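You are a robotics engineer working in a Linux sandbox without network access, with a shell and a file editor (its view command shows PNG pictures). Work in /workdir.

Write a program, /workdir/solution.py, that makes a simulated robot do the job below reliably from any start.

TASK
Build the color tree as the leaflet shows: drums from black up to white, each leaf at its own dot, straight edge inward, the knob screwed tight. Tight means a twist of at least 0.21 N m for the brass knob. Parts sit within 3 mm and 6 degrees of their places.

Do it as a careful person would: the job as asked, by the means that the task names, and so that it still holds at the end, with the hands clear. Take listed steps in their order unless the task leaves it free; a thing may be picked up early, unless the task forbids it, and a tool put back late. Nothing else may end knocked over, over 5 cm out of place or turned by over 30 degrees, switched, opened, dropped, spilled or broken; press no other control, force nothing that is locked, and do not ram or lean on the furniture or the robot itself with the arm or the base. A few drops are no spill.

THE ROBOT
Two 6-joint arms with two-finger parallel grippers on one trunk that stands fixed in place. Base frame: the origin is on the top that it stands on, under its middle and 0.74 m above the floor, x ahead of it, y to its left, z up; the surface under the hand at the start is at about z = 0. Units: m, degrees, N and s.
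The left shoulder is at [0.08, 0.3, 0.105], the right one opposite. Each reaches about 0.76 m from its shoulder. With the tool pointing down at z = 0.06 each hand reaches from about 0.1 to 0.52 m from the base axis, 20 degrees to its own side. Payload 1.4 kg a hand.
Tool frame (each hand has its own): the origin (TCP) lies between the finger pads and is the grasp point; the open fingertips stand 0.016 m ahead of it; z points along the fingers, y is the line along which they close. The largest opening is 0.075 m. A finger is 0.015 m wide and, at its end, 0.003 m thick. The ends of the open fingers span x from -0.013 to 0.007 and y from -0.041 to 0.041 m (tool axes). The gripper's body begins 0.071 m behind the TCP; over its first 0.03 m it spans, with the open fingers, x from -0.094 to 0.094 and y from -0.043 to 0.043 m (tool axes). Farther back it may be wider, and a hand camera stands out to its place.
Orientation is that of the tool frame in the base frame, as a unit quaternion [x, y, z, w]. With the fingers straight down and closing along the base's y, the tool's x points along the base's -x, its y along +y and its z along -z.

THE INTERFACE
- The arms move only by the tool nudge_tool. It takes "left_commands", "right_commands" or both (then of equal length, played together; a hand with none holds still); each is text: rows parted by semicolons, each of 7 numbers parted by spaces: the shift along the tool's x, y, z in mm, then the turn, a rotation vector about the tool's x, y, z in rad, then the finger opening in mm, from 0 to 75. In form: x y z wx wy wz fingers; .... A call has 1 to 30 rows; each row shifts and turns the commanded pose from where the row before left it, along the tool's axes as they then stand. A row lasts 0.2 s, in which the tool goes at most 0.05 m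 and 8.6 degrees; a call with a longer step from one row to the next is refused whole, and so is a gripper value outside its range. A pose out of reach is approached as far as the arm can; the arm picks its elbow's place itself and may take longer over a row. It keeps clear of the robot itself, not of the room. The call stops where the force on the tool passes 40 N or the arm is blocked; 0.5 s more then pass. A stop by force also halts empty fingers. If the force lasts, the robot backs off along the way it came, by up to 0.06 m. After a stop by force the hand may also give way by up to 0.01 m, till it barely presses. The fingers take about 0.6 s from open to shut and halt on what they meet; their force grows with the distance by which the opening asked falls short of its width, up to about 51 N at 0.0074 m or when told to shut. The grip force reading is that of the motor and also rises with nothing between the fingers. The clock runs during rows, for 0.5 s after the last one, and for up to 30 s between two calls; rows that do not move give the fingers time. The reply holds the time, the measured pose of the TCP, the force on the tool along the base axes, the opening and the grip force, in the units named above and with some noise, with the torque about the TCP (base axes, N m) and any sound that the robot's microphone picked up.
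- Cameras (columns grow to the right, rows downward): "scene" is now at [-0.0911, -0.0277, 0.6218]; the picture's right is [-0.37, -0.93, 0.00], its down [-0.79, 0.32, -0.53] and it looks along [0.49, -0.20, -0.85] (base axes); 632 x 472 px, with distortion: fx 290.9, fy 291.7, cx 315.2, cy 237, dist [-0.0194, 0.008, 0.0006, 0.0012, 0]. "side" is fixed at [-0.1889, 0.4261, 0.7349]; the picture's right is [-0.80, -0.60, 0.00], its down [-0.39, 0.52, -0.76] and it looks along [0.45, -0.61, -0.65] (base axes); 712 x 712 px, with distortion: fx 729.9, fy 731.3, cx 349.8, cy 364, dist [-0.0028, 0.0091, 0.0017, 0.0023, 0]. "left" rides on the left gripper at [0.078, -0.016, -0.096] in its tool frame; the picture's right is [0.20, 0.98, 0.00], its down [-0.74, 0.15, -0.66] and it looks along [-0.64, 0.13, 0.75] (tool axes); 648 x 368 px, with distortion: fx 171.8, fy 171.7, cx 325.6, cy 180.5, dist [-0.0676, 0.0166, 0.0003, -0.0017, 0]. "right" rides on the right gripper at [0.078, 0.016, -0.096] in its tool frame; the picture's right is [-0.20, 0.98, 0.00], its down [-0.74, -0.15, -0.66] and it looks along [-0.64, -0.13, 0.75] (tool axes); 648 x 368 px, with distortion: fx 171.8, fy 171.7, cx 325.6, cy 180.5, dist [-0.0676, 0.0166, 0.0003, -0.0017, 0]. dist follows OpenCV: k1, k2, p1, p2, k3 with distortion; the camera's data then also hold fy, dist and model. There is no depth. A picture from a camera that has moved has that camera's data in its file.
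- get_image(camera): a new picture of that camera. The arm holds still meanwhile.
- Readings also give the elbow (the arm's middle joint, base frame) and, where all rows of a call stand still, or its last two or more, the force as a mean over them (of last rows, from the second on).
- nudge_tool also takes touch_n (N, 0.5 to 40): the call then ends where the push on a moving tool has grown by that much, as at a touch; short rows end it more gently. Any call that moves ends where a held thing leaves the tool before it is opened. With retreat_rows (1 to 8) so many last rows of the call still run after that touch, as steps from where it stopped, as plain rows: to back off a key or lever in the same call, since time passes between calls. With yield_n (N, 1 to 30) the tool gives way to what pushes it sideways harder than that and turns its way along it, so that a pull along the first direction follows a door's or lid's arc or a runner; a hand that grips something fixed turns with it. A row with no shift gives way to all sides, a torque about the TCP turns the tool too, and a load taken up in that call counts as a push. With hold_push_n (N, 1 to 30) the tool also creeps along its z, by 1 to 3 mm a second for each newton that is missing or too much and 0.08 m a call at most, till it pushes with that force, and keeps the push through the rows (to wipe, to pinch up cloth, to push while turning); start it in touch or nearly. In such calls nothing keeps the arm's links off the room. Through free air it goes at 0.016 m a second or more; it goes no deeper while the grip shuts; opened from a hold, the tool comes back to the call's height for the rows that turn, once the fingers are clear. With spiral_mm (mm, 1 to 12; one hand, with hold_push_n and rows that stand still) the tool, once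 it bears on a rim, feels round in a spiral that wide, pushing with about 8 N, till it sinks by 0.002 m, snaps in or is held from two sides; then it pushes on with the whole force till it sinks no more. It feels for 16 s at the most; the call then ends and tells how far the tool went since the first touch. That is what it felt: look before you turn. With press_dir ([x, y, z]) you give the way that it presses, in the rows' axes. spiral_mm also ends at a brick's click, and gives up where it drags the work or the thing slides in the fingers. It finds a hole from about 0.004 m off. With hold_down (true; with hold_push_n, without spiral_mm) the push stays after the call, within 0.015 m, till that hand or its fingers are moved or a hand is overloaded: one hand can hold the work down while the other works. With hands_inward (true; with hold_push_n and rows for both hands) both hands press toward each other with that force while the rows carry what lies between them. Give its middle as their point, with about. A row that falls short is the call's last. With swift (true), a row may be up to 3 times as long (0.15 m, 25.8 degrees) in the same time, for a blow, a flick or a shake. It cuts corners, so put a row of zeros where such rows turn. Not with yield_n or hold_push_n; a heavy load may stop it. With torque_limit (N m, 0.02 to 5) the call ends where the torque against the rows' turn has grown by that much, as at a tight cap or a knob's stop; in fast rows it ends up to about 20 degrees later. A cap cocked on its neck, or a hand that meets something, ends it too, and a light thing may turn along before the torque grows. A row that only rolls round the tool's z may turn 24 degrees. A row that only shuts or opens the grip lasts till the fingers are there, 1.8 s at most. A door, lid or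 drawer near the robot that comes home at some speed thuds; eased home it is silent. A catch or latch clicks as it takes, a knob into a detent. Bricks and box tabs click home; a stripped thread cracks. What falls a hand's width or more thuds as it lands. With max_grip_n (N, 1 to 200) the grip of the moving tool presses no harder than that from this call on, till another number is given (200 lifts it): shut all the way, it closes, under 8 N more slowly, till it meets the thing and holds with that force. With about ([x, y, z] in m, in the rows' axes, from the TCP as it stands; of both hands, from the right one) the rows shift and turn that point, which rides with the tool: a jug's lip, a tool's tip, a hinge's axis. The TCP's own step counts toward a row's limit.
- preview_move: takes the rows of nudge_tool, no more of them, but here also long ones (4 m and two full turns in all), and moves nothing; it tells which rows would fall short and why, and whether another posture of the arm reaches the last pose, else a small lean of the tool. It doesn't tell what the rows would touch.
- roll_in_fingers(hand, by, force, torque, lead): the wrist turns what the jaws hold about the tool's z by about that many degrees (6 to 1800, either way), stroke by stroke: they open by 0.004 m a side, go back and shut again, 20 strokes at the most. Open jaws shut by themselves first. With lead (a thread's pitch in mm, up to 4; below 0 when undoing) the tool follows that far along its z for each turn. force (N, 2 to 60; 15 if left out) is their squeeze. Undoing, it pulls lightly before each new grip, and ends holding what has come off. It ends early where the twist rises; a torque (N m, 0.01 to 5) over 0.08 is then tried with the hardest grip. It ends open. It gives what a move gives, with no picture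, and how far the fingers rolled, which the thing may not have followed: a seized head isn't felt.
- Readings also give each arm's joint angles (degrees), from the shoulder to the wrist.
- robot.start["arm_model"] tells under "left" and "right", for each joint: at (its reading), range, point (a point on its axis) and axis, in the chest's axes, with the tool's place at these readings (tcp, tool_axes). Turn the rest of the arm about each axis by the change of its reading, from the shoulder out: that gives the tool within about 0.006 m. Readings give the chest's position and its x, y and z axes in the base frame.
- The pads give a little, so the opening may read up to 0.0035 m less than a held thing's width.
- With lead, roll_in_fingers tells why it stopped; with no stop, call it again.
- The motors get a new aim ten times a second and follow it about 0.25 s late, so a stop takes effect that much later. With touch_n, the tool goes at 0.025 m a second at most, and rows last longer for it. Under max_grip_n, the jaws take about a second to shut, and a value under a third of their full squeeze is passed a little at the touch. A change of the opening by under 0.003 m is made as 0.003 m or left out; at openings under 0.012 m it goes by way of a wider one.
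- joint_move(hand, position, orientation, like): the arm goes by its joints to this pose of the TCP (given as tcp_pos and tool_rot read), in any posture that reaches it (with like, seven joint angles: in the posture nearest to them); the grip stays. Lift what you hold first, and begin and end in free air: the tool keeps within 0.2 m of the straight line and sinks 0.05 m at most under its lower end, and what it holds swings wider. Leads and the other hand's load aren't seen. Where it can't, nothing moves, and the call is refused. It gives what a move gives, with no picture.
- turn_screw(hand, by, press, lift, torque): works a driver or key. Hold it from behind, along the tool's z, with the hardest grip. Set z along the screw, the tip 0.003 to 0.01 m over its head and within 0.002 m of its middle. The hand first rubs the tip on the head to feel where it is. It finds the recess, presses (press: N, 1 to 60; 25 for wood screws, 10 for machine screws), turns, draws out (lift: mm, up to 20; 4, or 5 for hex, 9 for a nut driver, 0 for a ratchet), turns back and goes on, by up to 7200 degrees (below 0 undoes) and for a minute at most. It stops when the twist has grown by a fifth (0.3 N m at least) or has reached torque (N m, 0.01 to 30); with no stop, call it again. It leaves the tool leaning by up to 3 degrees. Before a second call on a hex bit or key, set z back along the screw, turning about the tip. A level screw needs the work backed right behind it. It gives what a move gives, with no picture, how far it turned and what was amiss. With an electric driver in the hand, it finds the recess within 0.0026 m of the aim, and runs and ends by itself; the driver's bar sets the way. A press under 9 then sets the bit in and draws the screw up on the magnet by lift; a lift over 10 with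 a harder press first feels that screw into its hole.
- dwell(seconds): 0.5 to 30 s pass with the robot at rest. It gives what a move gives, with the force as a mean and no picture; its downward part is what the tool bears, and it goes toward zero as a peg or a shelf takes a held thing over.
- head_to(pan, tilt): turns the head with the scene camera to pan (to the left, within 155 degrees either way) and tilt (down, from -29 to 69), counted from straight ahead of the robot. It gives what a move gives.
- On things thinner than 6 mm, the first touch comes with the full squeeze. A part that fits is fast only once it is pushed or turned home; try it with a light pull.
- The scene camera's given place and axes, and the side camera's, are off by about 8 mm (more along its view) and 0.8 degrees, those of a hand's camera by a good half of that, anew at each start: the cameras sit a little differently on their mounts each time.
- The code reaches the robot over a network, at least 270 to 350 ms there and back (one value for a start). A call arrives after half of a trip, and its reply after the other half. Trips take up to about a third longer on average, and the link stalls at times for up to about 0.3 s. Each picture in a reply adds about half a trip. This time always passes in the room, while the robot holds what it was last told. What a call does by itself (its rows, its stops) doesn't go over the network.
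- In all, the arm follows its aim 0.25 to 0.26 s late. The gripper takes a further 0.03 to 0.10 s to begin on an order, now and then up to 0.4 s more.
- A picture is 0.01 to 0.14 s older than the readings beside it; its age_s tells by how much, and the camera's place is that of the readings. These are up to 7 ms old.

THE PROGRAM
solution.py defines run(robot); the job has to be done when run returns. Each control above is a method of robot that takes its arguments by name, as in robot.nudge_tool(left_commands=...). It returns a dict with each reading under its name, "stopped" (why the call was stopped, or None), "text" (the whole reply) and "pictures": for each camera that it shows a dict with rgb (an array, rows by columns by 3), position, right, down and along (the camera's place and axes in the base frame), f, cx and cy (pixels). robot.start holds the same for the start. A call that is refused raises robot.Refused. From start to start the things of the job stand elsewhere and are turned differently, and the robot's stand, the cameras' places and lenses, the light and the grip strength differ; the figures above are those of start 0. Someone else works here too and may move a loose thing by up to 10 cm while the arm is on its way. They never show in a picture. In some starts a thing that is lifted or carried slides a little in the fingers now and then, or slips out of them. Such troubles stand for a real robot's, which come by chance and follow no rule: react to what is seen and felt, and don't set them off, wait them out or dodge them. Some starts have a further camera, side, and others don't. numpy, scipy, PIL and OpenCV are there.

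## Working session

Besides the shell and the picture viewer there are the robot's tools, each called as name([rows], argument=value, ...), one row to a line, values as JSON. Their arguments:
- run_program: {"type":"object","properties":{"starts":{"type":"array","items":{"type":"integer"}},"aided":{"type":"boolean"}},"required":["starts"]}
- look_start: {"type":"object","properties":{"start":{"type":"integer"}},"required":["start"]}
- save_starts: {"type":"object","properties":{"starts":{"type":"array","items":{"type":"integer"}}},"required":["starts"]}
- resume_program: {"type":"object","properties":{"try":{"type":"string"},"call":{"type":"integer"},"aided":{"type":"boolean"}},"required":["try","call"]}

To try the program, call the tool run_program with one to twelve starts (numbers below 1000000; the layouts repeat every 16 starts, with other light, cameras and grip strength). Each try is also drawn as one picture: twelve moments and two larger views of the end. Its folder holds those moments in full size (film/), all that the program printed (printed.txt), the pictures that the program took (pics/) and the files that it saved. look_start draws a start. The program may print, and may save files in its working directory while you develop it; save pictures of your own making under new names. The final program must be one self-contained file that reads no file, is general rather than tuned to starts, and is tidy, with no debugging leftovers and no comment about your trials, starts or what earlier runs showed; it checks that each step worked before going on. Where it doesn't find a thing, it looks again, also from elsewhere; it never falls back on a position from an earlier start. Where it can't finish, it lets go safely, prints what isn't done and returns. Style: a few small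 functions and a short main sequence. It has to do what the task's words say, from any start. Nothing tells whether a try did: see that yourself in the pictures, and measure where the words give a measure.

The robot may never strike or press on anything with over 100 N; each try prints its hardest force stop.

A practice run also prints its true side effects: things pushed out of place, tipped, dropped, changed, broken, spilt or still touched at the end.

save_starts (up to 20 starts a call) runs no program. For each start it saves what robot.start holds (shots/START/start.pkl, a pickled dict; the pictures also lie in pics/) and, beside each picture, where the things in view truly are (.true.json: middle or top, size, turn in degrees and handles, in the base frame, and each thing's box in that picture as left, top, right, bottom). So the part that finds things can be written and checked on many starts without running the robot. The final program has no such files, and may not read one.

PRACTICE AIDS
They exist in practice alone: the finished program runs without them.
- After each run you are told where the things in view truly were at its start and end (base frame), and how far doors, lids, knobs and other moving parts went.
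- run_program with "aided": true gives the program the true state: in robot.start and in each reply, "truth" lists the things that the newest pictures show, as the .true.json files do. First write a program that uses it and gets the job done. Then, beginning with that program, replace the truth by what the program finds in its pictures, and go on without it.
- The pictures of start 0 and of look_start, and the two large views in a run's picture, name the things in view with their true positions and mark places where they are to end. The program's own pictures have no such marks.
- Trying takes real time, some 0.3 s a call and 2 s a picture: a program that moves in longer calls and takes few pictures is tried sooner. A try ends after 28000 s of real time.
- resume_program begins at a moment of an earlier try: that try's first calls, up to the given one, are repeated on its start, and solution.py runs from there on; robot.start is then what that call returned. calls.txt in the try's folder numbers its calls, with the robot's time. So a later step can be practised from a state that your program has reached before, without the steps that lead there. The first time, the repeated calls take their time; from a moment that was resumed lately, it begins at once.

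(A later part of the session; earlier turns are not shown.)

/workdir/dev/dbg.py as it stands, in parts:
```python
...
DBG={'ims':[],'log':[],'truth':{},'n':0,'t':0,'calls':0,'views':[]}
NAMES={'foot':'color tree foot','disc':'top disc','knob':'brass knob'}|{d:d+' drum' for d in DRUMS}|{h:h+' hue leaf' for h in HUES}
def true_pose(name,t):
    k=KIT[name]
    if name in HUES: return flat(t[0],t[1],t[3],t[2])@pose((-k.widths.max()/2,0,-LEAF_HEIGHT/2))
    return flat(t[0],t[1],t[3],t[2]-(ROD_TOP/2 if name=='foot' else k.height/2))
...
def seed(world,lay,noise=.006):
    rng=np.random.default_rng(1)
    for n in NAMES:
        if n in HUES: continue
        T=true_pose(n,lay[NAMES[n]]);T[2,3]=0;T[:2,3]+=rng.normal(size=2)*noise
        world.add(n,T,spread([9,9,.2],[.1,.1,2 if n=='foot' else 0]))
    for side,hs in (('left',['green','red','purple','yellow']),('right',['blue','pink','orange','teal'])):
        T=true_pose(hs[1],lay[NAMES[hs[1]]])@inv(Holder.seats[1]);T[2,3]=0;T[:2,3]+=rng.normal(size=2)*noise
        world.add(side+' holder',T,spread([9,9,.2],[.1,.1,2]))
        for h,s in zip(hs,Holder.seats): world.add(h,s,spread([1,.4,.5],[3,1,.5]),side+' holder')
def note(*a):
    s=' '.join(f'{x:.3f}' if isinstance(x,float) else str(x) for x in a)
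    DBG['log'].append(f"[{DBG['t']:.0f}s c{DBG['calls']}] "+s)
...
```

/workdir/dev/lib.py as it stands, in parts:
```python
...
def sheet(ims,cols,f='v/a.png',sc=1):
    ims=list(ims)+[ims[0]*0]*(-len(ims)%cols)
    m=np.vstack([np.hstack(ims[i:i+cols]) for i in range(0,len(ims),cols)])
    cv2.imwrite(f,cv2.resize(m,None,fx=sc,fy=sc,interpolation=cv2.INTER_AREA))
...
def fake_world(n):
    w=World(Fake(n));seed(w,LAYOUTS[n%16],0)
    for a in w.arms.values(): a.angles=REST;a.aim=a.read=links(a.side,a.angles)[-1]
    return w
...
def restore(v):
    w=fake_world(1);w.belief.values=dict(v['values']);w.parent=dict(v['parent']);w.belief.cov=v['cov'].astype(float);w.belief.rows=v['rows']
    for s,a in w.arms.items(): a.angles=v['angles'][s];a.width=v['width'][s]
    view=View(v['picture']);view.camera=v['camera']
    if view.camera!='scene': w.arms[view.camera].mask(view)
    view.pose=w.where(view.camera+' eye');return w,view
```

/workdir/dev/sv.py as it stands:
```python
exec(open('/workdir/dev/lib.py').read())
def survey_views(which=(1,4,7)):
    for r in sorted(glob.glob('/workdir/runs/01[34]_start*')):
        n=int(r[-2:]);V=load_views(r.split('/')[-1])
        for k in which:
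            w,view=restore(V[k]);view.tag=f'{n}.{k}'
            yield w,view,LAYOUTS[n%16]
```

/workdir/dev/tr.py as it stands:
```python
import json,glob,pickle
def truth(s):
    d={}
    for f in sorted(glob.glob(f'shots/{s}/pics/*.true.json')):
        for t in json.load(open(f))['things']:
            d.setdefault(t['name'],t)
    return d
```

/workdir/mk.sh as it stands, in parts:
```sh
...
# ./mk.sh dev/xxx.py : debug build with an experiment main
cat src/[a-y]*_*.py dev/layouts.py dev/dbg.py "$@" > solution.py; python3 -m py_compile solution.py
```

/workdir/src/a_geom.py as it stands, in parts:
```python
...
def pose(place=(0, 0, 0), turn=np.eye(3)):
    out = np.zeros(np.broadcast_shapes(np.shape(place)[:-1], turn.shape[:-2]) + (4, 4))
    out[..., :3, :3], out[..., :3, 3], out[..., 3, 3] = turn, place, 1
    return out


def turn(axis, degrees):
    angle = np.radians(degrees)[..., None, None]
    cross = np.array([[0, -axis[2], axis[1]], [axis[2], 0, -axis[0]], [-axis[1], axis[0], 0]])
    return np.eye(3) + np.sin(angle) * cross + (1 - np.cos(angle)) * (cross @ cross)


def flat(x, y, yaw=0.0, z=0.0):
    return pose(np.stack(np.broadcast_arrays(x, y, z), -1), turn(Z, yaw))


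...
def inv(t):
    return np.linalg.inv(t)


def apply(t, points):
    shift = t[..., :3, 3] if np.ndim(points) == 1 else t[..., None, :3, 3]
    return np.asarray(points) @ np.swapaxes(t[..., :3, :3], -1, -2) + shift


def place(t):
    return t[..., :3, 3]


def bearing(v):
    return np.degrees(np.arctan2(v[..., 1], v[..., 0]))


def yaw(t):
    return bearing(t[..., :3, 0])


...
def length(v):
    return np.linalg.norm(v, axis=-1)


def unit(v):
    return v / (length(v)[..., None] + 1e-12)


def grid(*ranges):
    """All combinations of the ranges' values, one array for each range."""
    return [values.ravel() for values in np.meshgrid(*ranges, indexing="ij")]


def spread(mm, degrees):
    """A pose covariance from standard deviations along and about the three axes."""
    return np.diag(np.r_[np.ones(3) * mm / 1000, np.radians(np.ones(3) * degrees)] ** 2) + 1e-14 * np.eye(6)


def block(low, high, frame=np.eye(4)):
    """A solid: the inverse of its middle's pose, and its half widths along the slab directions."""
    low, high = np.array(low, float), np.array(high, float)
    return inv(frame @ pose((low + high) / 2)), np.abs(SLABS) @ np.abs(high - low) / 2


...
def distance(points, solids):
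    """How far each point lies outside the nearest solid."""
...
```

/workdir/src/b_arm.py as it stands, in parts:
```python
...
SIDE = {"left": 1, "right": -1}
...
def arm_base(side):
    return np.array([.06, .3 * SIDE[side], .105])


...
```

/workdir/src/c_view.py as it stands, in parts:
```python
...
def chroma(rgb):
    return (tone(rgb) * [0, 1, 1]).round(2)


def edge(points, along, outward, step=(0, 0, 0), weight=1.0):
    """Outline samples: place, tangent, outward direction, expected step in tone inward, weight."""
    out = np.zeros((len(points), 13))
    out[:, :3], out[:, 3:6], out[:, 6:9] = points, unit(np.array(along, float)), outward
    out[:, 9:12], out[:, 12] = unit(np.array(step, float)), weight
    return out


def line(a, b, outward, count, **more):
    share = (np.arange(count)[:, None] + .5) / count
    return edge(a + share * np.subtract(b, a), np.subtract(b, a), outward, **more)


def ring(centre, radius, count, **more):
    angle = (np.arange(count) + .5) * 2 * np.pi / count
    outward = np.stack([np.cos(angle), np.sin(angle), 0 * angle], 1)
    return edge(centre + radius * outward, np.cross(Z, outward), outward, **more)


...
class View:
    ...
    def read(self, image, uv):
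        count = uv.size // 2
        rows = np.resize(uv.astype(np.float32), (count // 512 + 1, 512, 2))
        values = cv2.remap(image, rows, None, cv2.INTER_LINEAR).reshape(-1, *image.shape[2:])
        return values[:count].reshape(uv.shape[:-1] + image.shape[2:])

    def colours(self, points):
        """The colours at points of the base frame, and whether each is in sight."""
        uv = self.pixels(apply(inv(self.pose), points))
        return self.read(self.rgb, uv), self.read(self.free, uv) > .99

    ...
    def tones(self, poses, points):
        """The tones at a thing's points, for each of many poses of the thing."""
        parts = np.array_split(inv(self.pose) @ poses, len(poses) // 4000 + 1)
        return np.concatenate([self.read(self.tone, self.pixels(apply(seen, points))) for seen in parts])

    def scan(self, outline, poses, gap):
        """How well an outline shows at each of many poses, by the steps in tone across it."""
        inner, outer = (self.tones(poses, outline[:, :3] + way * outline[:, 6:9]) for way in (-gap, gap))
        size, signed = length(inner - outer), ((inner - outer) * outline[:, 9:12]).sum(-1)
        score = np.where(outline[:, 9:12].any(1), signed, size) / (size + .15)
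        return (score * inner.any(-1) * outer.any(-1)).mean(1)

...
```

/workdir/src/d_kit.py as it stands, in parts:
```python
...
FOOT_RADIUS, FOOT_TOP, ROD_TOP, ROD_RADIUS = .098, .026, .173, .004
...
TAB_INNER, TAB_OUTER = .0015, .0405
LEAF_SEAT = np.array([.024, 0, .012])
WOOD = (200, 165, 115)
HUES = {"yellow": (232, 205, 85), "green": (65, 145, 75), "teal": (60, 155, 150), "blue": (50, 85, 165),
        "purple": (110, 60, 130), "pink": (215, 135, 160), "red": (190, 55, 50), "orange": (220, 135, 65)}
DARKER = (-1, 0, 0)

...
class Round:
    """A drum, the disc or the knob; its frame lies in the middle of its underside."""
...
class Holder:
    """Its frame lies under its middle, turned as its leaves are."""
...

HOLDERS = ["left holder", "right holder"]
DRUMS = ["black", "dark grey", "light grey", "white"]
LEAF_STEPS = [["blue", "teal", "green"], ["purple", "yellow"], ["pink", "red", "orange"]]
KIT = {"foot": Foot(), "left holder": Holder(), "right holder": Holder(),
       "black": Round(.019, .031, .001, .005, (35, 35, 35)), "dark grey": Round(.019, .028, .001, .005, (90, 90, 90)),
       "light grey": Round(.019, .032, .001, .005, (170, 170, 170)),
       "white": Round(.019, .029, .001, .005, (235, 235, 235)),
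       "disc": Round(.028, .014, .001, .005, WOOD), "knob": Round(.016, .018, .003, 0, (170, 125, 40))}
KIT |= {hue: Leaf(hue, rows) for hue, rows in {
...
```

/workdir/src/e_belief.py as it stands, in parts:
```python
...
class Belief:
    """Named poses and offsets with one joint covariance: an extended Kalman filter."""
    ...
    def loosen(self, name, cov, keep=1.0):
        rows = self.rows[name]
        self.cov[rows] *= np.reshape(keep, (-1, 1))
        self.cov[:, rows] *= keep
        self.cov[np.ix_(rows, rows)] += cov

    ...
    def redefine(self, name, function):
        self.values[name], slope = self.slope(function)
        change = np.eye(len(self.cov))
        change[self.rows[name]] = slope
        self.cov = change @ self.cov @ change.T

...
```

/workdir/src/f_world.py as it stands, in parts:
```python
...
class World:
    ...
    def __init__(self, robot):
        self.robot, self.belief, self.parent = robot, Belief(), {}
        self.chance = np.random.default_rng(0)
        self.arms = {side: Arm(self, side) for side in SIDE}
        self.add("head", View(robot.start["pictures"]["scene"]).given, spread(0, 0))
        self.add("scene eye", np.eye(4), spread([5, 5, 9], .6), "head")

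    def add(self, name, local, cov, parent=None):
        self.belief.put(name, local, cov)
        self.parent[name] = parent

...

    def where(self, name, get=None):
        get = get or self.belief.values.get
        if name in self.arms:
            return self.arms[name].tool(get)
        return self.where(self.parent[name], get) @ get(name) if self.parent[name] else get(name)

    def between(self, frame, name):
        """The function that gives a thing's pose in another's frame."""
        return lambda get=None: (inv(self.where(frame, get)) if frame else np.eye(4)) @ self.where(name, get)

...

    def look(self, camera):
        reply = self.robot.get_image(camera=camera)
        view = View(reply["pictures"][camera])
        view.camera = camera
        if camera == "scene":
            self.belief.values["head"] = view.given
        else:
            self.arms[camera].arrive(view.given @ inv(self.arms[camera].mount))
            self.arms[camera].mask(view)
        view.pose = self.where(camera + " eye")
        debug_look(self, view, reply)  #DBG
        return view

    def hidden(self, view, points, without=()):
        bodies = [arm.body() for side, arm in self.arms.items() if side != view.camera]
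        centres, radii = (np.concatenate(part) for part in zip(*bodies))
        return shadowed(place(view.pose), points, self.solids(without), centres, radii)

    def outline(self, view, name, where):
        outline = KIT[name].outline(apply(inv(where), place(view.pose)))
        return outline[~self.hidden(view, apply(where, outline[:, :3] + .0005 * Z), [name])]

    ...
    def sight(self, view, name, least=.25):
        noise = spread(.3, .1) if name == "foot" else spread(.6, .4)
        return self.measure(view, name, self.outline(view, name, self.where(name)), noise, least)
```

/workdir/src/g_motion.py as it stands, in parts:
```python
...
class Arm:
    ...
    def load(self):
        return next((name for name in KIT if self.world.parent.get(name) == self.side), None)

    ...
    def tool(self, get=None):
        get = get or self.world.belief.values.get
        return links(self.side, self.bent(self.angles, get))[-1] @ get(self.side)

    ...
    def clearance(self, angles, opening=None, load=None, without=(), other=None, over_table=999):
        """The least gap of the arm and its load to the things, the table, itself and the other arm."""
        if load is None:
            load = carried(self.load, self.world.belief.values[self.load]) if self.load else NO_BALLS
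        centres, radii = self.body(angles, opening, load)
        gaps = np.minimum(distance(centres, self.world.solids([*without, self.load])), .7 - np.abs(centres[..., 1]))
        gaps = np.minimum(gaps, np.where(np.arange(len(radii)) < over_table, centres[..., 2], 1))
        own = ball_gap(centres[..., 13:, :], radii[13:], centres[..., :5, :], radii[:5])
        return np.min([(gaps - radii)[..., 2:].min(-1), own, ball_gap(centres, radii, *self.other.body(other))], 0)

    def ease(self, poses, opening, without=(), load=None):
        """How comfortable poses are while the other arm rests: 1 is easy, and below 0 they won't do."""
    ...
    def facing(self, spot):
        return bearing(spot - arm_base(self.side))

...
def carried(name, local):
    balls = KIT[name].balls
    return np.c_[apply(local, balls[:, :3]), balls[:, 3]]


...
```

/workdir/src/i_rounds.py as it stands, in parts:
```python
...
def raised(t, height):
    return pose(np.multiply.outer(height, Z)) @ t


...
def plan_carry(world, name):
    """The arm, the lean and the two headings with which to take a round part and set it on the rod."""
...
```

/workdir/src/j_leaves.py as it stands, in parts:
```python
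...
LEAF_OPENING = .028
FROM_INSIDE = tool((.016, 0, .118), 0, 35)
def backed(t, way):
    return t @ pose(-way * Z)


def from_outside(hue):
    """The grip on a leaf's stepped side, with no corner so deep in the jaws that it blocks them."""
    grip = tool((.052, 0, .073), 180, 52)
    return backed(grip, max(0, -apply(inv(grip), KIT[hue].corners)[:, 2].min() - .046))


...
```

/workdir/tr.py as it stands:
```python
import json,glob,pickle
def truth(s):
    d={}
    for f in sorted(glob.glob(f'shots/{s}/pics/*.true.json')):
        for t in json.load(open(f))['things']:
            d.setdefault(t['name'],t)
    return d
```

```bash
cd /workdir && cat > dev/t17.py <<'E'
exec(open('/workdir/dev/sv.py').read())
def say(*a): pass
print({t['name'] for n in range(16) for c in ('scene','side','left','right') for f in glob.glob(f'shots/{n}/pics/000_{c}.true.json') for t in json.load(open(f))['things']}-set(NAMES.values()))
ims=[]
for w,view,lay in survey_views((1,)):
    T=true_pose('foot',lay[NAMES['foot']]);T[2,3]=0
    w.add('foot',T,spread(.3,[.01,.01,.3]));w.sight(view,'foot');w.sight(view,'foot')
    x,y=grid(np.arange(.75,-.15,-.0033),np.arange(.8,-.8,-.0033))
    im=view.colours(np.c_[x,y,0*x])[0].reshape(273,-1,3)[:,:480,::-1].clip(0,255).astype(np.uint8).copy()
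    for xx in (.5,.6): cv2.line(im,(0,int((.75-xx)/.0033)),(480,int((.75-xx)/.0033)),(0,255,0),1)
    for yy in (.5,-.6): cv2.line(im,(int((.8-yy)/.0033),0),(int((.8-yy)/.0033),273),(0,255,0),1)
    ims.append(im)
sheet(ims,4)
E
python3 dev/t17.py
```

```text
{'leaf holder'}
```

View /workdir/v/a.png

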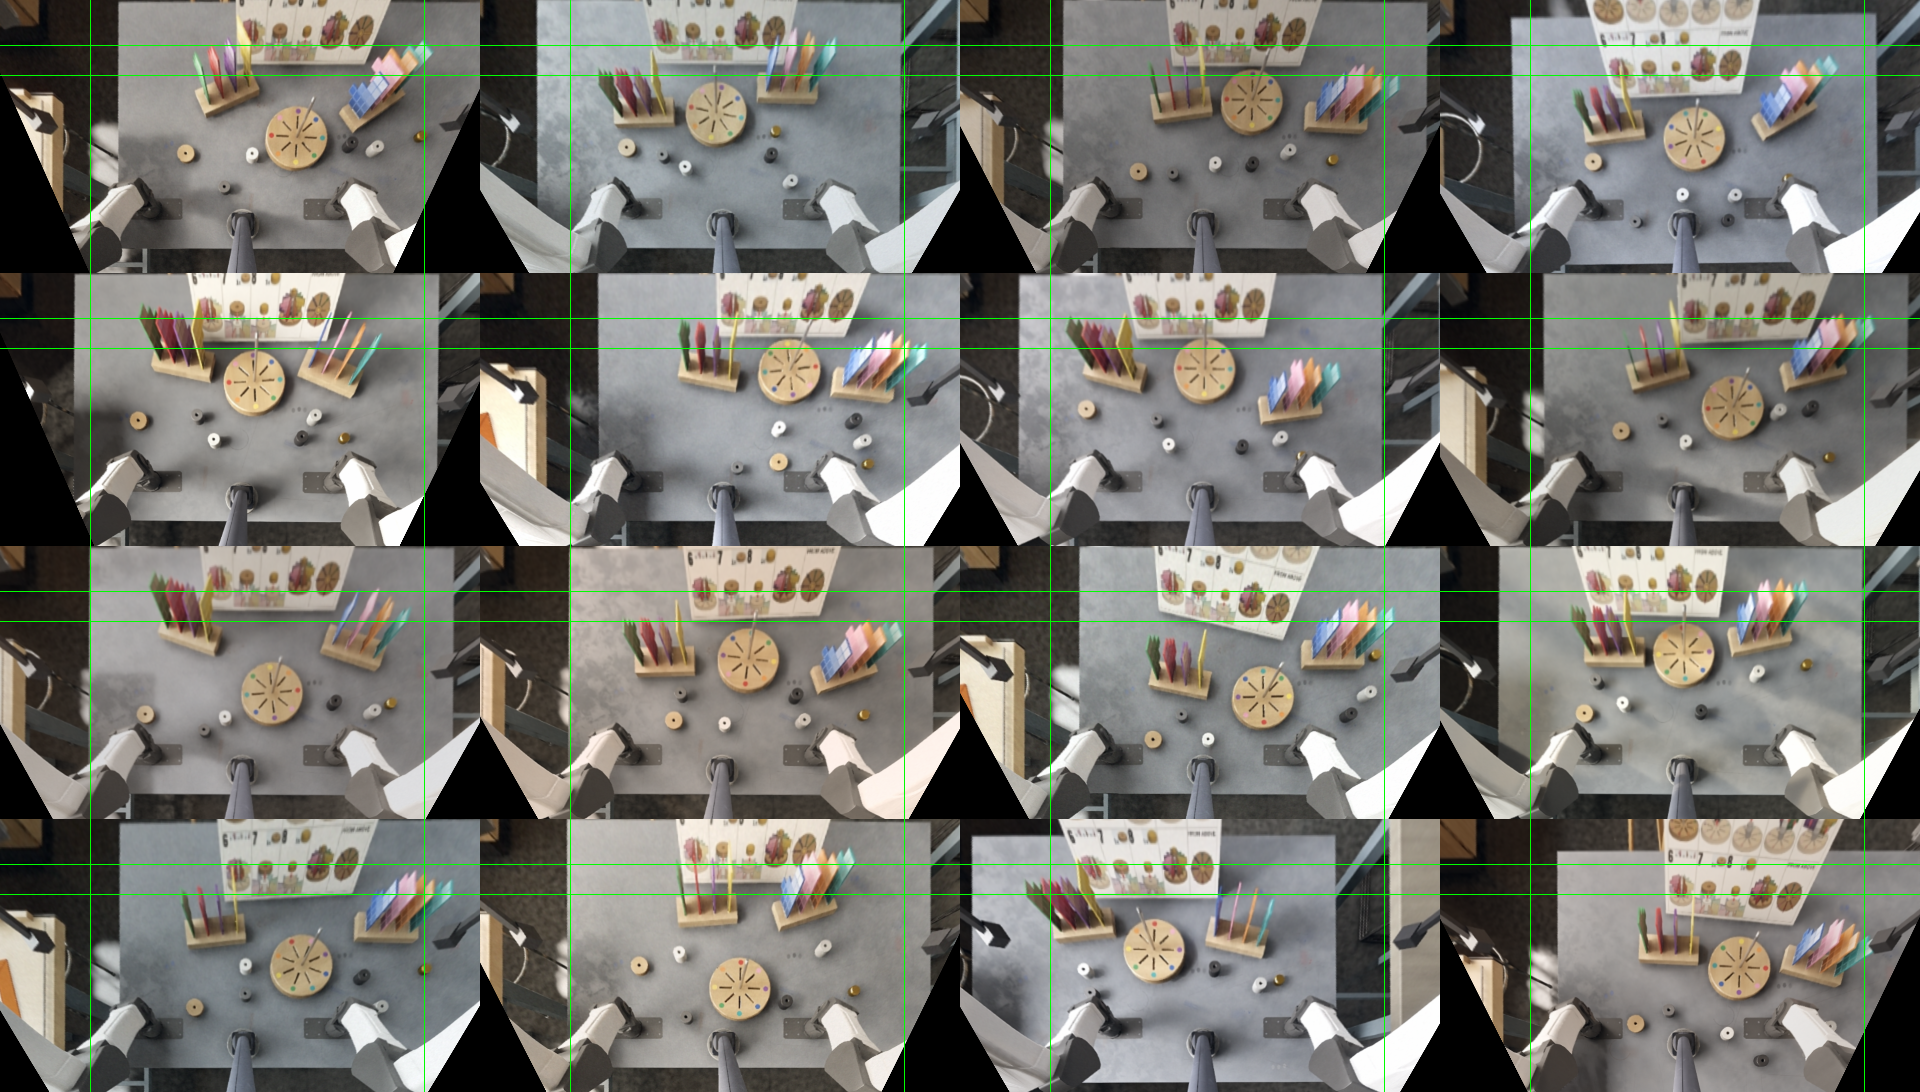

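```bash
cd /workdir && python3 - <<'E'
s=open('src/d_kit.py').read()
s=s.replace('''HOLDERS = ["left holder", "right holder"]''','''class Leaflet:
    """Its frame lies in the middle of its lower edge."""
    half, height, slope = .21, .297, turn(Y, 12)

    def outline(self, eye):
        up, ends = self.slope @ Z * self.height, (-self.half * Y, self.half * Y)
        sides = [line(end, end + up / 2, end, 8, step=LIGHTER, weight=.02) for end in ends]
        return np.vstack(sides + [line(*ends, -X - Z, 24, step=LIGHTER, weight=.02)])

    def solids(self, frame):
        return [block((0, -self.half, 0), (.06, self.half, self.height), frame @ pose(turn=self.slope))]


HOLDERS = ["first holder", "second holder"]''')
s=s.replace('"left holder": Holder(), "right holder": Holder(),','"leaflet": Leaflet(), HOLDERS[0]: Holder(), HOLDERS[1]: Holder(),')
s=s.replace('DARKER = (-1, 0, 0)','DARKER, LIGHTER = (-1, 0, 0), (1, 0, 0)')
s=s.replace('''       "black": Round''','''       "disc": Round(.028, .014, .001, .005, WOOD), "knob": Round(.016, .018, .003, 0, (170, 125, 40)),
       "black": Round''').replace('''(235, 235, 235)),
       "disc": Round(.028, .014, .001, .005, WOOD), "knob": Round(.016, .018, .003, 0, (170, 125, 40))}''','(235, 235, 235))}')
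open('src/d_kit.py','w').write(s)
s=open('src/c_view.py').read()
s=s.replace('''        outward = np''','''        outward = np''')
s=s.replace("out[:, :3], out[:, 3:6], out[:, 6:9] = points, unit(np.array(along, float)), outward","out[:, :3], out[:, 3:6], out[:, 6:9] = points, unit(np.array(along, float)), unit(np.array(outward, float))")
open('src/c_view.py','w').write(s)
s=open('src/f_world.py').read()
s=s.replace('''    def where(self''','''    def swap(self, a, b):
        for table in (self.belief.values, self.belief.rows, self.parent):
            table[a], table[b] = table[b], table[a]

    def where(self''',1)
s=s.replace('''        view.pose = self.where(camera + " eye")
        debug_look''','''        view.pose = self.where(camera + " eye")
        view.white = np.median(view.tones(pose(self.open_spots(view, .03)), [np.zeros(3)]), (0, 1))
        debug_look''')
s=s.replace('''    def outline(self, view''','''    def open_spots(self, view, step, height=0.0):
        """The free spots of the table within reach over which the view shows a point at that height."""
        spots = place(flat(*grid(np.arange(-.12, .6, step), np.arange(-.8, .8, step))))
        spots = spots[np.min([length(spots - arm_base(side)) for side in SIDE], 0) < .62]
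        spots = spots[view.colours(spots + height * Z)[1]]
        spots = spots[distance(spots, self.solids()) > .012]
        return spots[~self.hidden(view, spots + height * Z)]

    def outline(self, view''')
s=s.replace("self.robot, self.belief, self.parent = robot, Belief(), {}","self.robot, self.belief, self.parent, self.shade = robot, Belief(), {}, {}")
open('src/f_world.py','w').write(s)
s=open('dev/dbg.py').read()
s=s.replace("(('left',['green'","((0,['green'").replace("('right',['blue'","(1,['blue'").replace("side+' holder'","HOLDERS[side]")
open('dev/dbg.py','w').write(s)
s=open('dev/lib.py').read()
s=s.replace("view.pose=w.where(view.camera+' eye');return w,view","view.pose=w.where(view.camera+' eye');view.white=np.median(view.tones(pose(w.open_spots(view,.03)),[np.zeros(3)]),(0,1));return w,view")
open('dev/lib.py','w').write(s)
E
cat > src/h2_find.py <<'E'
# ---------------------------------------------------------------- finding the things in a picture

OBLIQUE_EYE = np.array([.4, 0, .6])


def scatter(tones):
    return np.abs(tones - np.median(tones, 1, keepdims=True)).sum(-1).mean(-1)


def tints(view, poses, points):
    """The two colour axes at a thing's points, with the grey table as white."""
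    return (view.tones(poses, points) - view.white) * [0, 1, 1]


def warmth(view, poses, points):
    """From 0 to 1, how much the points have the colour of wood or brass."""
    tint, wood = tints(view, poses, points), unit(chroma(WOOD))
    return np.clip((tint @ wood - 1.5 * length(np.cross(tint, wood))) / .15, 0, 1)


def facing_eye(view, spots):
    return pose(spots, turn(Z, bearing(place(view.pose) - spots)))


def combined(poses, changes):
    return (poses[:, None] @ changes).reshape(-1, 4, 4)


def foot_chances(world, view):
    """Poses of the foot and their scores: first by its rim, then by where each dot shows its colour."""
    poses = facing_eye(view, world.open_spots(view, .005, FOOT_TOP))
    rims = view.scan(Round(FOOT_RADIUS, FOOT_TOP, .001, 0, WOOD).outline(OBLIQUE_EYE), poses, .006)
    near = np.arange(-.009, .01, .003)
    poses = combined(poses[np.argsort(-rims)[:1]], flat(*grid(near, near, np.arange(0, 360, 4))))
    return poses, view.scan(KIT["foot"].outline(None)[::2], poses, .004) - .35


def leaflet_chances(world, view):
    poses = combined(pose(world.open_spots(view, .009)), flat(0, 0, np.arange(-24, 25, 4)))
    poses = poses[place(poses)[:, 0] > place(world.where("foot"))[0]]
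    return poses, view.scan(KIT["leaflet"].outline(None), poses, .007) - .3


def holder_chances(world, view):
    (deep, wide), top = Holder.half, Holder.height
    fronts = pose(world.open_spots(view, .004, top))
    fronts = fronts[warmth(view, fronts, [(0, -.005, top), (0, .005, top)]).min(1) > .5]
    poses = combined(fronts, flat(0, 0, np.arange(-60, 61, 3)) @ pose(X * (deep - .008)))
    poses = poses[warmth(view, poses, [(.009 - deep, y, top) for y in (-.08, -.04, .04, .08)]).mean(1) > .6]
    rim = np.vstack([line((-deep, -wide, 0), (-deep, wide, 0), -X, 8)]
                    + [line((-deep, side * wide, 0), (0, side * wide, 0), side * Y, 4) for side in (1, -1)])
    inner, outer = (np.array([warmth(view, poses, rim[:, :3] + way * rim[:, 6:9] + z * Z) for z in (0, top)])
                    for way in (-.005, .005))
    return poses, inner.mean((0, 2)) - outer.min(0).mean(1) - .68


def round_chances(world, view, name):
    """A drum is known by the dark hole in its plain top, the disc and the knob by their colour."""
    part = KIT[name]
    top = ring(Z * part.height, .6 * part.radius, 8)[:, :3]
    poses = facing_eye(view, world.open_spots(view, .003, part.height))
    if name in DRUMS:
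        hole = ring(Z * part.height, .002, 4)[:, :3]
        mark = np.minimum(view.tones(poses, top)[..., 0].min(1) - view.tones(poses, hole)[..., 0].min(1), .7)
    else:
        mark = .7 * warmth(view, poses, top).mean(1)
    poses, mark, outline = poses[mark > .1], mark[mark > .1], part.outline(OBLIQUE_EYE)
    around = outline[:32, :3] + .008 * outline[:32, 6:9]
    unrest = .5 * scatter(view.tones(poses, top)) + .4 * scatter(view.tones(poses, around) * [.3, 1, 1])
    return poses, view.scan(outline, poses, .0035) + .4 * mark - unrest - .4 * warmth(view, poses, around).mean(1) - .6


def chances(world, view, name):
    """Poses at which the view may show a thing, and their scores, which are above 0 where it does."""
    if isinstance(KIT[name], Round):
        return round_chances(world, view, name)
    return {"foot": foot_chances, "leaflet": leaflet_chances}.get(name, holder_chances)(world, view)


def adopt(world, view, name, where):
    """Believes that a thing stands where a picture shows it, as far as that camera's pose can be trusted."""
    seen = inv(view.pose) @ where

    def on_table(get):
        eye = world.where(view.camera + " eye", get)
        ray = place(eye @ pose(place(seen))) - place(eye)
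        return pose(place(eye) - ray * place(eye)[..., 2:] / ray[..., 2:], turn(Z, yaw(eye @ seen)))

    world.add(name, where, spread(0, 0))
    world.belief.redefine(name, on_table)
    world.belief.loosen(name, spread([3, 3, .2], [.1, .1, 0 if isinstance(KIT[name], Round) else 2.5]))
    world.sight(view, name, least=.15)


def hue_votes(world, view):
    """For each place in the holders and each hue, how well the straight edge there shows that hue."""
    edge_points = line((0, 0, .02), (0, 0, .125), X, 20)[:, :3]
    leans, hues, votes = pose(turn=turn(X, np.arange(-6, 6.1, .5))), unit(chroma(list(HUES.values()))), []
    for holder, place_in_holder in LEAF_PLACES:
        stand = world.where(holder) @ place_in_holder
        shown = view.colours(apply(stand, edge_points))[1] & ~world.hidden(view, apply(stand, edge_points - .003 * X))
        tint = tints(view, stand @ leans, edge_points)[:, shown, None]
        likeness = (tint * hues).sum(-1) - length(np.cross(tint, hues))
        votes.append((np.maximum(likeness, 0) / (length(tint) + .15)).sum(1).max(0) / len(edge_points))
    return np.array(votes)


def name_leaves(world, votes):
    for hue, index in zip(HUES, linear_sum_assignment(-votes.T)[1]):
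        holder, place_in_holder = LEAF_PLACES[index]
        world.add(hue, place_in_holder, spread([1, .4, .5], [3, 1, .5]), holder)


def missing(world):
    return [name for name in KIT if name not in world.parent and name not in HUES]


def recognise(world, view):
    """Adopts the missing things that a picture shows; the drums' names follow their brightness."""
    for name in missing(world):
        poses, scores = chances(world, view, name)
        debug_chances(world, view, name, poses, scores)  #DBG
        if scores.max(initial=0) > 0:
            adopt(world, view, name, poses[scores.argmax()])
            if name in DRUMS:
                top = view.tones(world.where(name)[None], ring(Z * KIT[name].height, .011, 12)[:, :3])
                world.shade[name] = np.median(top[..., 0]) - view.white[0]
        elif name == "foot":
            return
        if name == HOLDERS[1] and name in world.parent and "red" not in world.parent:
            name_leaves(world, hue_votes(world, view))


E
sed -i 's/^DRUMS = \[/LEAF_PLACES = [(holder, place_in_holder) for holder in HOLDERS for place_in_holder in Holder.seats]\nDRUMS = [/' src/d_kit.py
cat >> dev/dbg.py <<'E'
def debug_chances(world,view,name,poses,scores):
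    if not len(scores): DBG['chance']=(-9,-9,np.zeros(3));return note('  find',name,'nothing')
    b=scores.argmax();far=length(place(poses)-place(poses[b]))>(.035 if isinstance(KIT[name],Round) else .1)
    DBG['chance']=(scores[b],scores[far].max(initial=-9),place(poses[b]));DBG.setdefault('chances',[]).append((name,*DBG['chance']))
    note('  find',name,f'{scores[b]:.2f} next {scores[far].max(initial=-9):.2f}',place(poses[b])*1000,yaw(poses[b]).round())
E
cat > dev/t12.py <<'E'
exec(open('/workdir/dev/sv.py').read())
which=tuple(map(int,sys.argv[1].split(',')));ims=[]
for w,view,lay in survey_views(which):
    t=time.time();out=view.tag;DBG['chances']=[];DBG['ims']=[]
    recognise(w,view)
    for name,s,s2,p in DBG['chances']:
        names=DRUMS if name in DRUMS else ['red','pink'] if name in HOLDERS else [name]
        ok=name=='leaflet' or length(np.array([lay[NAMES[n]][:2] for n in names])-p[:2]).min()<(.065 if name in HOLDERS else .035)
        out+=f" |{name[:2]} {s:5.2f}{'*' if ok else '!' if s>0 else ' '}"+(f'{s2:5.2f}' if name in('leaflet','disc','knob','white',HOLDERS[1]) else '')
    if 'red' in w.parent:
        F=true_pose('foot',lay[NAMES['foot']]);F[2,3]=0
        out+=f" hue {max(length(place(inv(F)@true_pose(h,lay[NAMES[h]]))-place(w.between('foot',h)())) for h in HUES)*1000:.0f}"
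    print(out,f'{time.time()-t:.1f}');ims.append(DBG['ims'][1])
sheet(ims[:16],8,sc=.8)
E
python3 dev/t12.py 1
```

```text
16.1 |fo  0.38* |le  0.35* 0.08 |fi  0.24* |se  0.19*-0.17 |di  0.21*-0.31 |kn  0.30*-0.37 |bl  0.39* |da  0.36* |li  0.34* |wh  0.25*-0.14 hue 3 8.4
17.1 |fo  0.33* |le  0.17* 0.11 |fi  0.25* |se  0.15*-0.10 |di  0.16*-0.34 |kn  0.21*-0.41 |bl  0.37* |da  0.37* |li  0.32* |wh  0.23*-0.15 hue 8 10.6
18.1 |fo  0.33* |le  0.32* 0.05 |fi  0.26* |se  0.14*-0.12 |di  0.24*-0.31 |kn  0.33*-0.36 |bl  0.39* |da  0.38* |li  0.35* |wh  0.22*-0.13 hue 3 11.0
19.1 |fo  0.35* |le  0.37* 0.12 |fi  0.22* |se  0.18*-0.25 |di  0.19*-0.33 |kn -0.25*-0.35 |bl  0.42* |da  0.37* |li  0.33* |wh  0.16*-0.17 hue 6 9.6
20.1 |fo  0.32* |le  0.28* 0.13 |fi  0.19* |se  0.17*-0.08 |di  0.23*-0.36 |kn  0.26*-0.38 |bl  0.41* |da  0.34* |li  0.31* |wh  0.22*-0.06 hue 3 8.3
21.1 |fo  0.28* |le  0.25* 0.06 |fi  0.22* |se  0.20*-0.13 |di  0.18*-0.31 |kn  0.28*-0.36 |bl  0.36* |da  0.35* |li  0.22* |wh  0.20*-0.18 hue 6 10.8
22.1 |fo  0.26* |le  0.30* 0.04 |fi  0.25* |se  0.17*-0.26 |di  0.17*-0.33 |kn -0.36 -0.37 |bl  0.36* |da  0.36* |li  0.35* |wh  0.21*-0.25 hue 4 9.4
23.1 |fo  0.31* |le  0.30* 0.10 |fi  0.16* |se  0.13*-0.11 |di  0.22*-0.30 |kn  0.26*-0.41 |bl  0.37* |da  0.21* |li  0.19* |wh  0.15*-0.16 hue 4 10.7
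24.1 |fo  0.29* |le  0.29* 0.08 |fi  0.17* |se  0.13*-0.14 |di  0.17*-0.34 |kn  0.26*-0.33 |bl  0.35* |da  0.28* |li  0.29* |wh  0.21*-0.18 hue 5 10.7
25.1 |fo  0.28* |le  0.27* 0.06 |fi  0.20* |se  0.16*-0.21 |di  0.21*-0.32 |kn  0.30*-0.34 |bl  0.40* |da  0.37* |li  0.36* |wh  0.22*-0.16 hue 2 10.9
26.1 |fo  0.40* |le  0.38* 0.08 |fi  0.27* |se  0.24*-0.13 |di  0.24*-0.34 |kn  0.19*-0.40 |bl  0.44* |da  0.38* |li  0.34* |wh  0.20*-0.07 hue 4 12.1
27.1 |fo  0.26* |le  0.32* 0.12 |fi  0.26* |se  0.25*-0.19 |di  0.23*-0.34 |kn  0.26*-0.39 |bl  0.33* |da  0.33* |li  0.32* |wh  0.22*-0.14 hue 5 7.5
28.1 |fo  0.34* |le  0.37* 0.08 |fi  0.21* |se  0.17*-0.11 |di  0.26*-0.26 |kn  0.29*-0.41 |bl  0.39* |da  0.26* |li  0.21* |wh  0.19*-0.20 hue 4 11.3
29.1 |fo  0.37* |le  0.22* 0.08 |fi  0.22* |se  0.20*-0.15 |di  0.22*-0.33 |kn  0.32*-0.35 |bl  0.34* |da  0.32* |li  0.29* |wh  0.20*-0.13 hue 4 10.7
30.1 |fo  0.34* |le  0.27* 0.12 |fi  0.28* |se  0.14*-0.03 |di -0.34 -0.34 |kn  0.20*-0.37 |bl  0.37* |da  0.33* |li  0.30* |wh  0.13*-0.23 hue 2 11.5
31.1 |fo  0.39* |le  0.31* 0.07 |fi  0.24* |se  0.18*-0.15 |di  0.27*-0.35 |kn -0.36 -0.39 |bl  0.44* |da  0.38* |li  0.24* |wh -0.08 -0.24 hue 3 9.3
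```

```bash
cd /workdir && (python3 dev/t12.py 7 > v/o7.txt & python3 dev/t12.py 4 > v/o4.txt; wait); cat v/o4.txt v/o7.txt | grep -c .; grep -h '!' v/o4.txt v/o7.txt; cat v/o4.txt v/o7.txt | grep -o 'hue [0-9]*' | tr '\n' ' '; cat v/o4.txt v/o7.txt | grep -o '|le *[-0-9.]*\* *[-0-9.]*' | tr '\n' ' '
```

```text
32
hue 2 hue 7 hue 5 hue 7 hue 7 hue 5 hue 4 hue 4 hue 5 hue 2 hue 5 hue 5 hue 3 hue 4 hue 443 hue 2 hue 6 hue 6 hue 4 hue 6 hue 4 hue 7 hue 5 hue 4 hue 2 hue 3 hue 4 hue 4 hue 4 |le  0.33* 0.15 |le  0.20* 0.12 |le  0.35* 0.07 |le  0.37* 0.11 |le  0.31* 0.09 |le  0.28* 0.11 |le  0.33* 0.06 |le  0.30* 0.15 |le  0.27* 0.10 |le  0.37* 0.17 |le  0.39* 0.09 |le  0.35* 0.11 |le  0.37* 0.08 |le  0.22* 0.06 |le  0.28* 0.12 |le  0.32* 0.09 |le  0.32* 0.10 |le  0.17* 0.09 |le  0.35* 0.04 |le  0.37* 0.13 |le  0.27* 0.11 |le  0.29* 0.05 |le  0.29* 0.04 |le  0.30* 0.11 |le  0.29* 0.07 |le  0.35* 0.05 |le  0.37* 0.09 |le  0.35* 0.09 |le  0.35* 0.08 |le  0.31* 0.06 |le  0.26* 0.11 |le  0.33* 0.07 
```

View /workdir/v/a.png

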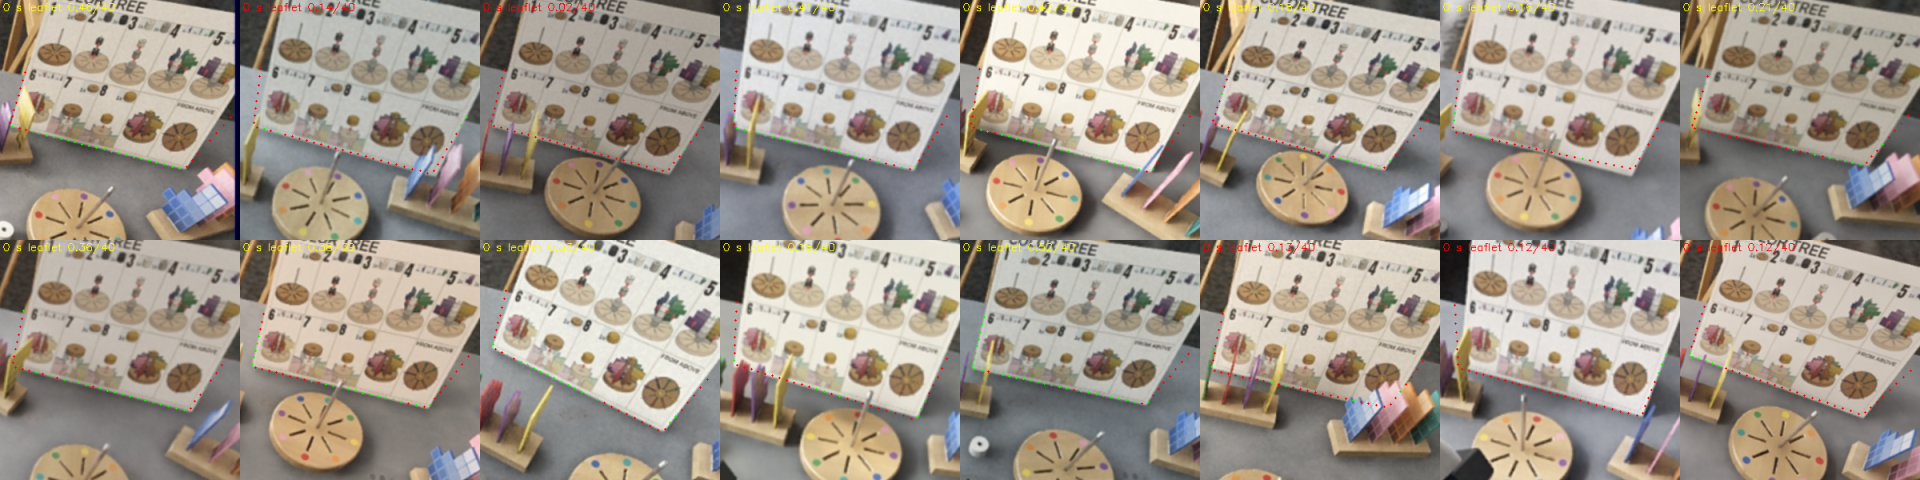

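```bash
cd /workdir && cat > dev/t18.py <<'E'
exec(open('/workdir/dev/sv.py').read())
for k,(w,view,lay) in enumerate(survey_views((1,))):
    if k not in (1,3,5,7,10,12,14): continue
    T=true_pose('foot',lay[NAMES['foot']]);T[2,3]=0
    w.add('foot',T,spread(.3,[.01,.01,.3]));w.sight(view,'foot');w.sight(view,'foot')
    P,S=leaflet_chances(w,view);T=P[S.argmax()]
    P=T@flat(*grid(np.arange(-.012,.013,.002),np.arange(-.016,.017,.002),np.arange(-3,3.1,1)))
    res=[]
    for half in np.arange(.195,.225,.003):
        for sl in range(6,36,3):
            up=turn(Y,sl)@Z*.25;ends=(-half*Y,half*Y)
            o=np.vstack([line(e,e+up,e,8,step=LIGHTER) for e in ends]+[line(*ends,-X-Z,12,step=LIGHTER)])
            s=view.scan(o,P,.003);res.append((s.max(),half,sl,*place(P[s.argmax()])[:2]))
    print(k,np.round(max(res),3).tolist())
E
python3 dev/t18.py
```

```text
1 [0.578, 0.207, 24.0, 0.539, 0.011]
3 [0.74, 0.21, 27.0, 0.434, 0.019]
5 [0.663, 0.21, 30.0, 0.54, -0.192]
7 [0.687, 0.21, 30.0, 0.526, -0.199]
10 [0.753, 0.21, 30.0, 0.489, -0.059]
12 [0.748, 0.21, 30.0, 0.49, -0.149]
14 [0.7, 0.21, 27.0, 0.49, 0.161]
```

```bash
cd /workdir && python3 - <<'E'
s=open('src/d_kit.py').read()
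s=s.replace("turn(Y, 12)","turn(Y, 28)").replace("block((0, -self.half, 0), (.06,","block((-.005, -self.half, 0), (.06,")
open('src/d_kit.py','w').write(s)
s=open('src/g_motion.py').read()
s=s.replace('''        gaps = np.minimum(distance(centres, self.world.solids([*without, self.load])), .7 - np.abs(centres[..., 1]))
''','''        gaps = distance(centres, self.world.solids([*without, self.load]) + self.world.fences)
''')
open('src/g_motion.py','w').write(s)
s=open('src/f_world.py').read()
s=s.replace("self.chance = np","self.fences, self.chance = [], np").replace("self.fences, self.chance = [], np.random.default_rng(0)","self.fences, self.chance = [], np.random.default_rng(0)")
s=s.replace('''    def look(self''','''    def fence_in(self):
        """Keeps the arms high wherever they go beyond the stretch of the table that holds the kit."""
        across = [place(self.where(name))[1] for name in KIT if name in self.parent]
        left, right = max(*across, .3) + .13, min(*across, -.3) - .13
        self.fences = [block((-1, left, 0), (1, 2, .22)), block((-1, -2, 0), (1, right, .22))]

    def look(self''')
open('src/f_world.py','w').write(s)
E
cat > dev/t19.py <<'E'
exec(open('/workdir/dev/sv.py').read())
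L={}
for k,(w,view,lay) in enumerate(survey_views((1,))):
    T=true_pose('foot',lay[NAMES['foot']]);T[2,3]=0
    w.add('foot',T,spread(.3,[.01,.01,.3]));w.sight(view,'foot');w.sight(view,'foot')
    P,S=leaflet_chances(w,view);T=P[S.argmax()];L[k]=[*place(T)[:2].round(3).tolist(),float(yaw(T).round())]
open('dev/layouts.py','a').write(f'\nLEAFLETS={L}\n')
E
python3 dev/t19.py
sed -i "s/    for a in w.arms.values(): a.angles=REST/    w.add('leaflet',flat(*LEAFLETS[n%16]),spread(3,1));w.fence_in()\n&/" dev/lib.py
cat > dev/t20.py <<'E'
exec(open('/workdir/dev/lib.py').read())
def leaf_tool(w,hue,psi,out,up,lean):
    corner=pose(TAB_OUTER*X)
    return pose(place(w.where('foot')))@flat(0,0,psi)@pose(LEAF_SEAT)@pose((out,0,up))@corner@pose(turn=turn(Y,lean))@inv(corner)@from_outside(hue)
for n in range(16):
    w=fake_world(n);out=f'{n} foot {place(w.where("foot"))[:2]} yaw {yaw(w.where("foot")):.0f} '
    for name in DRUMS+['disc','knob']:
        try: a,l,t,g=plan_carry(w,name);out+=f' {a.side[0]}{l}'
        except Trouble: out+=' XX'
    out+=' take '
    for h in HUES:
        e=[min(a.ease(np.array([w.where(h)@FROM_INSIDE,w.where(h)@FROM_INSIDE@pose((.03,0,-.07))]),LEAF_OPENING,[h])) for a in w.arms.values()]
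        out+=f"{'lr'[np.argmax(e)]}{max(e):.1f} "
    psi=np.arange(0,360,10)
    for a in w.arms.values():
        hue='yellow'
        e=np.min([a.ease(leaf_tool(w,hue,psi,0,0,0),.02,['foot']),a.ease(backed(leaf_tool(w,hue,psi,0,0,0),.07),.02,['foot']),a.ease(leaf_tool(w,hue,psi,.04,.05,7),0,[],carried(hue,inv(from_outside(hue))))],0)
        out+=f"\n   {a.side[0]} {a.facing(place(w.where('foot')))+180:4.0f} "+''.join('.' if x<0 else str(min(int(x*10),9)) for x in e)
    print(out)
E
python3 dev/t20.py
```

```text
0 foot [ 0.28 -0.17] yaw 177  r35 l40 r25 r20 r20 r20 take r0.5 l0.5 r0.5 r0.5 r0.5 r0.5 r0.5 r0.5 
   l  115 .......49999990099..................
   r  210 ....................................
1 foot [0.36 0.02] yaw 168  l40 r40 l35 l25 l25 l25 take l0.5 l0.5 r0.5 r0.5 l0.5 r0.5 l0.5 r0.5 
   l  137 ............89469999................
   r  227 .................799998999991.......
2 foot [ 0.4  -0.16] yaw 179  r40 r40 r25 r25 r25 r25 take r0.5 l0.5 r0.5 r0.5 r0.5 r0.5 r0.5 r0.5 
   l  127 ............3999999.................
   r  203 ...............5999975999...........
3 foot [ 0.28 -0.04] yaw -70  r40 r40 l25 l40 l25 XX take l0.5 l0.5 r0.5 r0.5 l0.5 r0.5 l0.5 r0.5 
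   l  123 ..........79...7....................
   r  230 ....................99...996........
4 foot [ 0.38 -0.04] yaw -177  l40 l40 r25 r25 l30 r25 take l0.5 l0.5 r0.5 r0.5 l0.5 r0.5 l0.5 r0.5 
   l  133 ..........6999999998................
   r  220 .................9999999999.........
5 foot [ 0.41 -0.21] yaw 6  r35 r40 r25 r25 r15 r20 take r0.5 l0.5 r0.5 r0.5 r0.5 r0.5 l0.5 r0.5 
   l  124 ...........4999999..................
   r  194 ..............29999519991...........
6 foot [ 0.41 -0.01] yaw 179  l40 l40 l30 r30 l30 XX take l0.5 l0.5 r0.5 r0.5 l0.5 r0.5 l0.5 r0.5 
   l  139 ...........999999999................
   r  220 ................29999991...60.......
7 foot [ 0.29 -0.16] yaw -176  r40 l40 r20 r25 r20 r20 take r0.5 l0.5 r0.5 r0.5 r0.5 r0.5 r0.5 r0.5 
   l  117 ........9999994.89..................
   r  211 ....................................
8 foot [ 0.25 -0.09] yaw 5  l40 l40 r20 r25 XX r20 take l0.5 l0.5 r0.5 r0.5 l0.5 r0.5 l0.5 r0.5 
   l  116 ......699999890.....................
   r  227 ....................30..............
9 foot [ 0.36 -0.08] yaw -97  l40 l40 l40 r25 r20 r25 take l0.5 l0.5 r0.5 r0.5 l0.5 r0.5 l0.5 r0.5 
   l  128 ...........99999999.................
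   r  216 ................099999599...........
10 foot [ 0.24 -0.19] yaw -89  r40 r40 r25 r35 r25 r20 take l0.5 l0.5 r0.5 r0.5 l0.5 r0.5 l0.5 r0.5 
   l  110 .........0999..03...................
   r  211 ....................................
11 foot [ 0.38 -0.  ] yaw 93  l40 l35 r30 r30 XX r25 take l0.5 l0.5 r0.5 r0.5 l0.5 r0.5 l0.5 r0.5 
   l  136 ............89999999................
   r  223 .................99999999972........
12 foot [ 0.26 -0.19] yaw 114  r30 r40 r20 r25 r25 r25 take r0.5 l0.5 r0.5 r0.5 r0.5 r0.5 r0.5 r0.5 
   l  112 ........999990..64..................
   r  210 ....................................
13 foot [ 0.18 -0.05] yaw 88  l30 l40 r25 l25 l25 r20 take r0.5 l0.5 r0.5 r0.5 r0.5 r0.5 r0.5 r0.5 
   l  109 ......9997..........................
   r  244 ....................................
14 foot [0.3  0.15] yaw 89  l40 XX l25 l20 l20 l30 take l0.5 l0.5 r0.5 l0.5 l0.5 l0.5 l0.5 l0.5 
   l  149 ............3....71.................
   r  242 ...................991999993........
15 foot [ 0.25 -0.18] yaw -3  XX l40 r25 r25 r25 r20 take r0.5 l0.5 r0.5 r0.5 r0.5 r0.5 r0.5 r0.5 
   l  111 ..........699...34..................
   r  212 ....................................
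```

```bash
cd /workdir && cat > dev/t21.py <<'E'
exec(open('/workdir/dev/lib.py').read())
for n in range(16):
    w=fake_world(n);out=f'{n:2d} '
    for a in w.arms.values():
        out+=' '+a.side[0]+': '
        for h in ['green','red','purple','yellow','blue','pink','orange','teal']:
            ok=''
            for lean in (25,35,50,65,80):
                G=w.where(h)@tool((.016,0,.118),0,lean)
                e=min(a.ease(np.array([G,raised(G,.035),backed(G,.05)]),LEAF_OPENING,[h]))
                ok+='.' if e<0 else str(min(9,int(e*10)))
            out+=ok+' '
    print(out)
E
python3 dev/t21.py
```

```text
 0  l: 54331 34330 .4330 ..330 ..... ..... ..... .....  r: .4334 .4334 .4334 54334 5433. 5433. 5433. 3433. 
 1  l: 54334 54334 5433. 54334 ...34 ....4 ..... .....  r: ..... ..... ....4 ...34 54334 54334 54334 54334 
 2  l: 54334 54334 54334 44334 ..... ..... ..... .....  r: ..334 .4334 44334 54334 54334 54334 54334 54334 
 3  l: 543.. 543.. 543.. 54334 ..... ..... ..... .....  r: ..... ....4 ...34 ..334 54334 54334 54334 5433. 
 4  l: 54334 54334 54334 54334 ...34 ....4 ....4 .....  r: ..... ..... ....1 ...32 54334 54334 54334 54334 
 5  l: 54334 54334 54334 54334 ..... ..... ..... .....  r: ...32 ..333 .4334 54334 54334 54334 54334 54334 
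 6  l: 54334 54334 54334 54334 ..... ..... ..... .....  r: ..... ..... ..... ..... 543.. 540.. 540.. 54303 
 7  l: 54334 54334 44334 .4334 ..... ..... ..... .....  r: ..334 .4334 .4334 54334 54334 54334 54334 54334 
 8  l: 54334 54334 54334 54334 ....4 ..... ..... .....  r: ..... ..... ..... ..... 54334 54334 54334 54334 
 9  l: 5431. 5430. 54333 54334 ..... ..... ..... .....  r: ..... ....4 ...34 ..334 54332 54331 54330 54330 
10  l: 543.. 5433. 54334 54334 ..... ..... ..... .....  r: ..... ..... .133. 3433. 54334 54334 54334 54334 
11  l: 54334 54334 54334 54334 ..... ..... ..... .....  r: ..... ....4 ....4 ...34 54334 54334 54334 54334 
12  l: 54334 54334 54334 54334 ..... ..... ..... .....  r: ..334 ..334 04334 54334 54334 54334 54334 54334 
13  l: 54334 54334 54334 .4334 ..... ..... ..... .....  r: ..334 ..334 .4334 54331 54334 54334 54334 54334 
14  l: 54334 54334 54334 54334 54334 04334 .4334 ..334  r: ..... ..... ..... ..... 54331 54331 54332 54333 
15  l: 54334 54334 54334 54333 ..... ..... ..... .....  r: ..330 .4330 44330 54330 54... 54... 543.1 54330 
```

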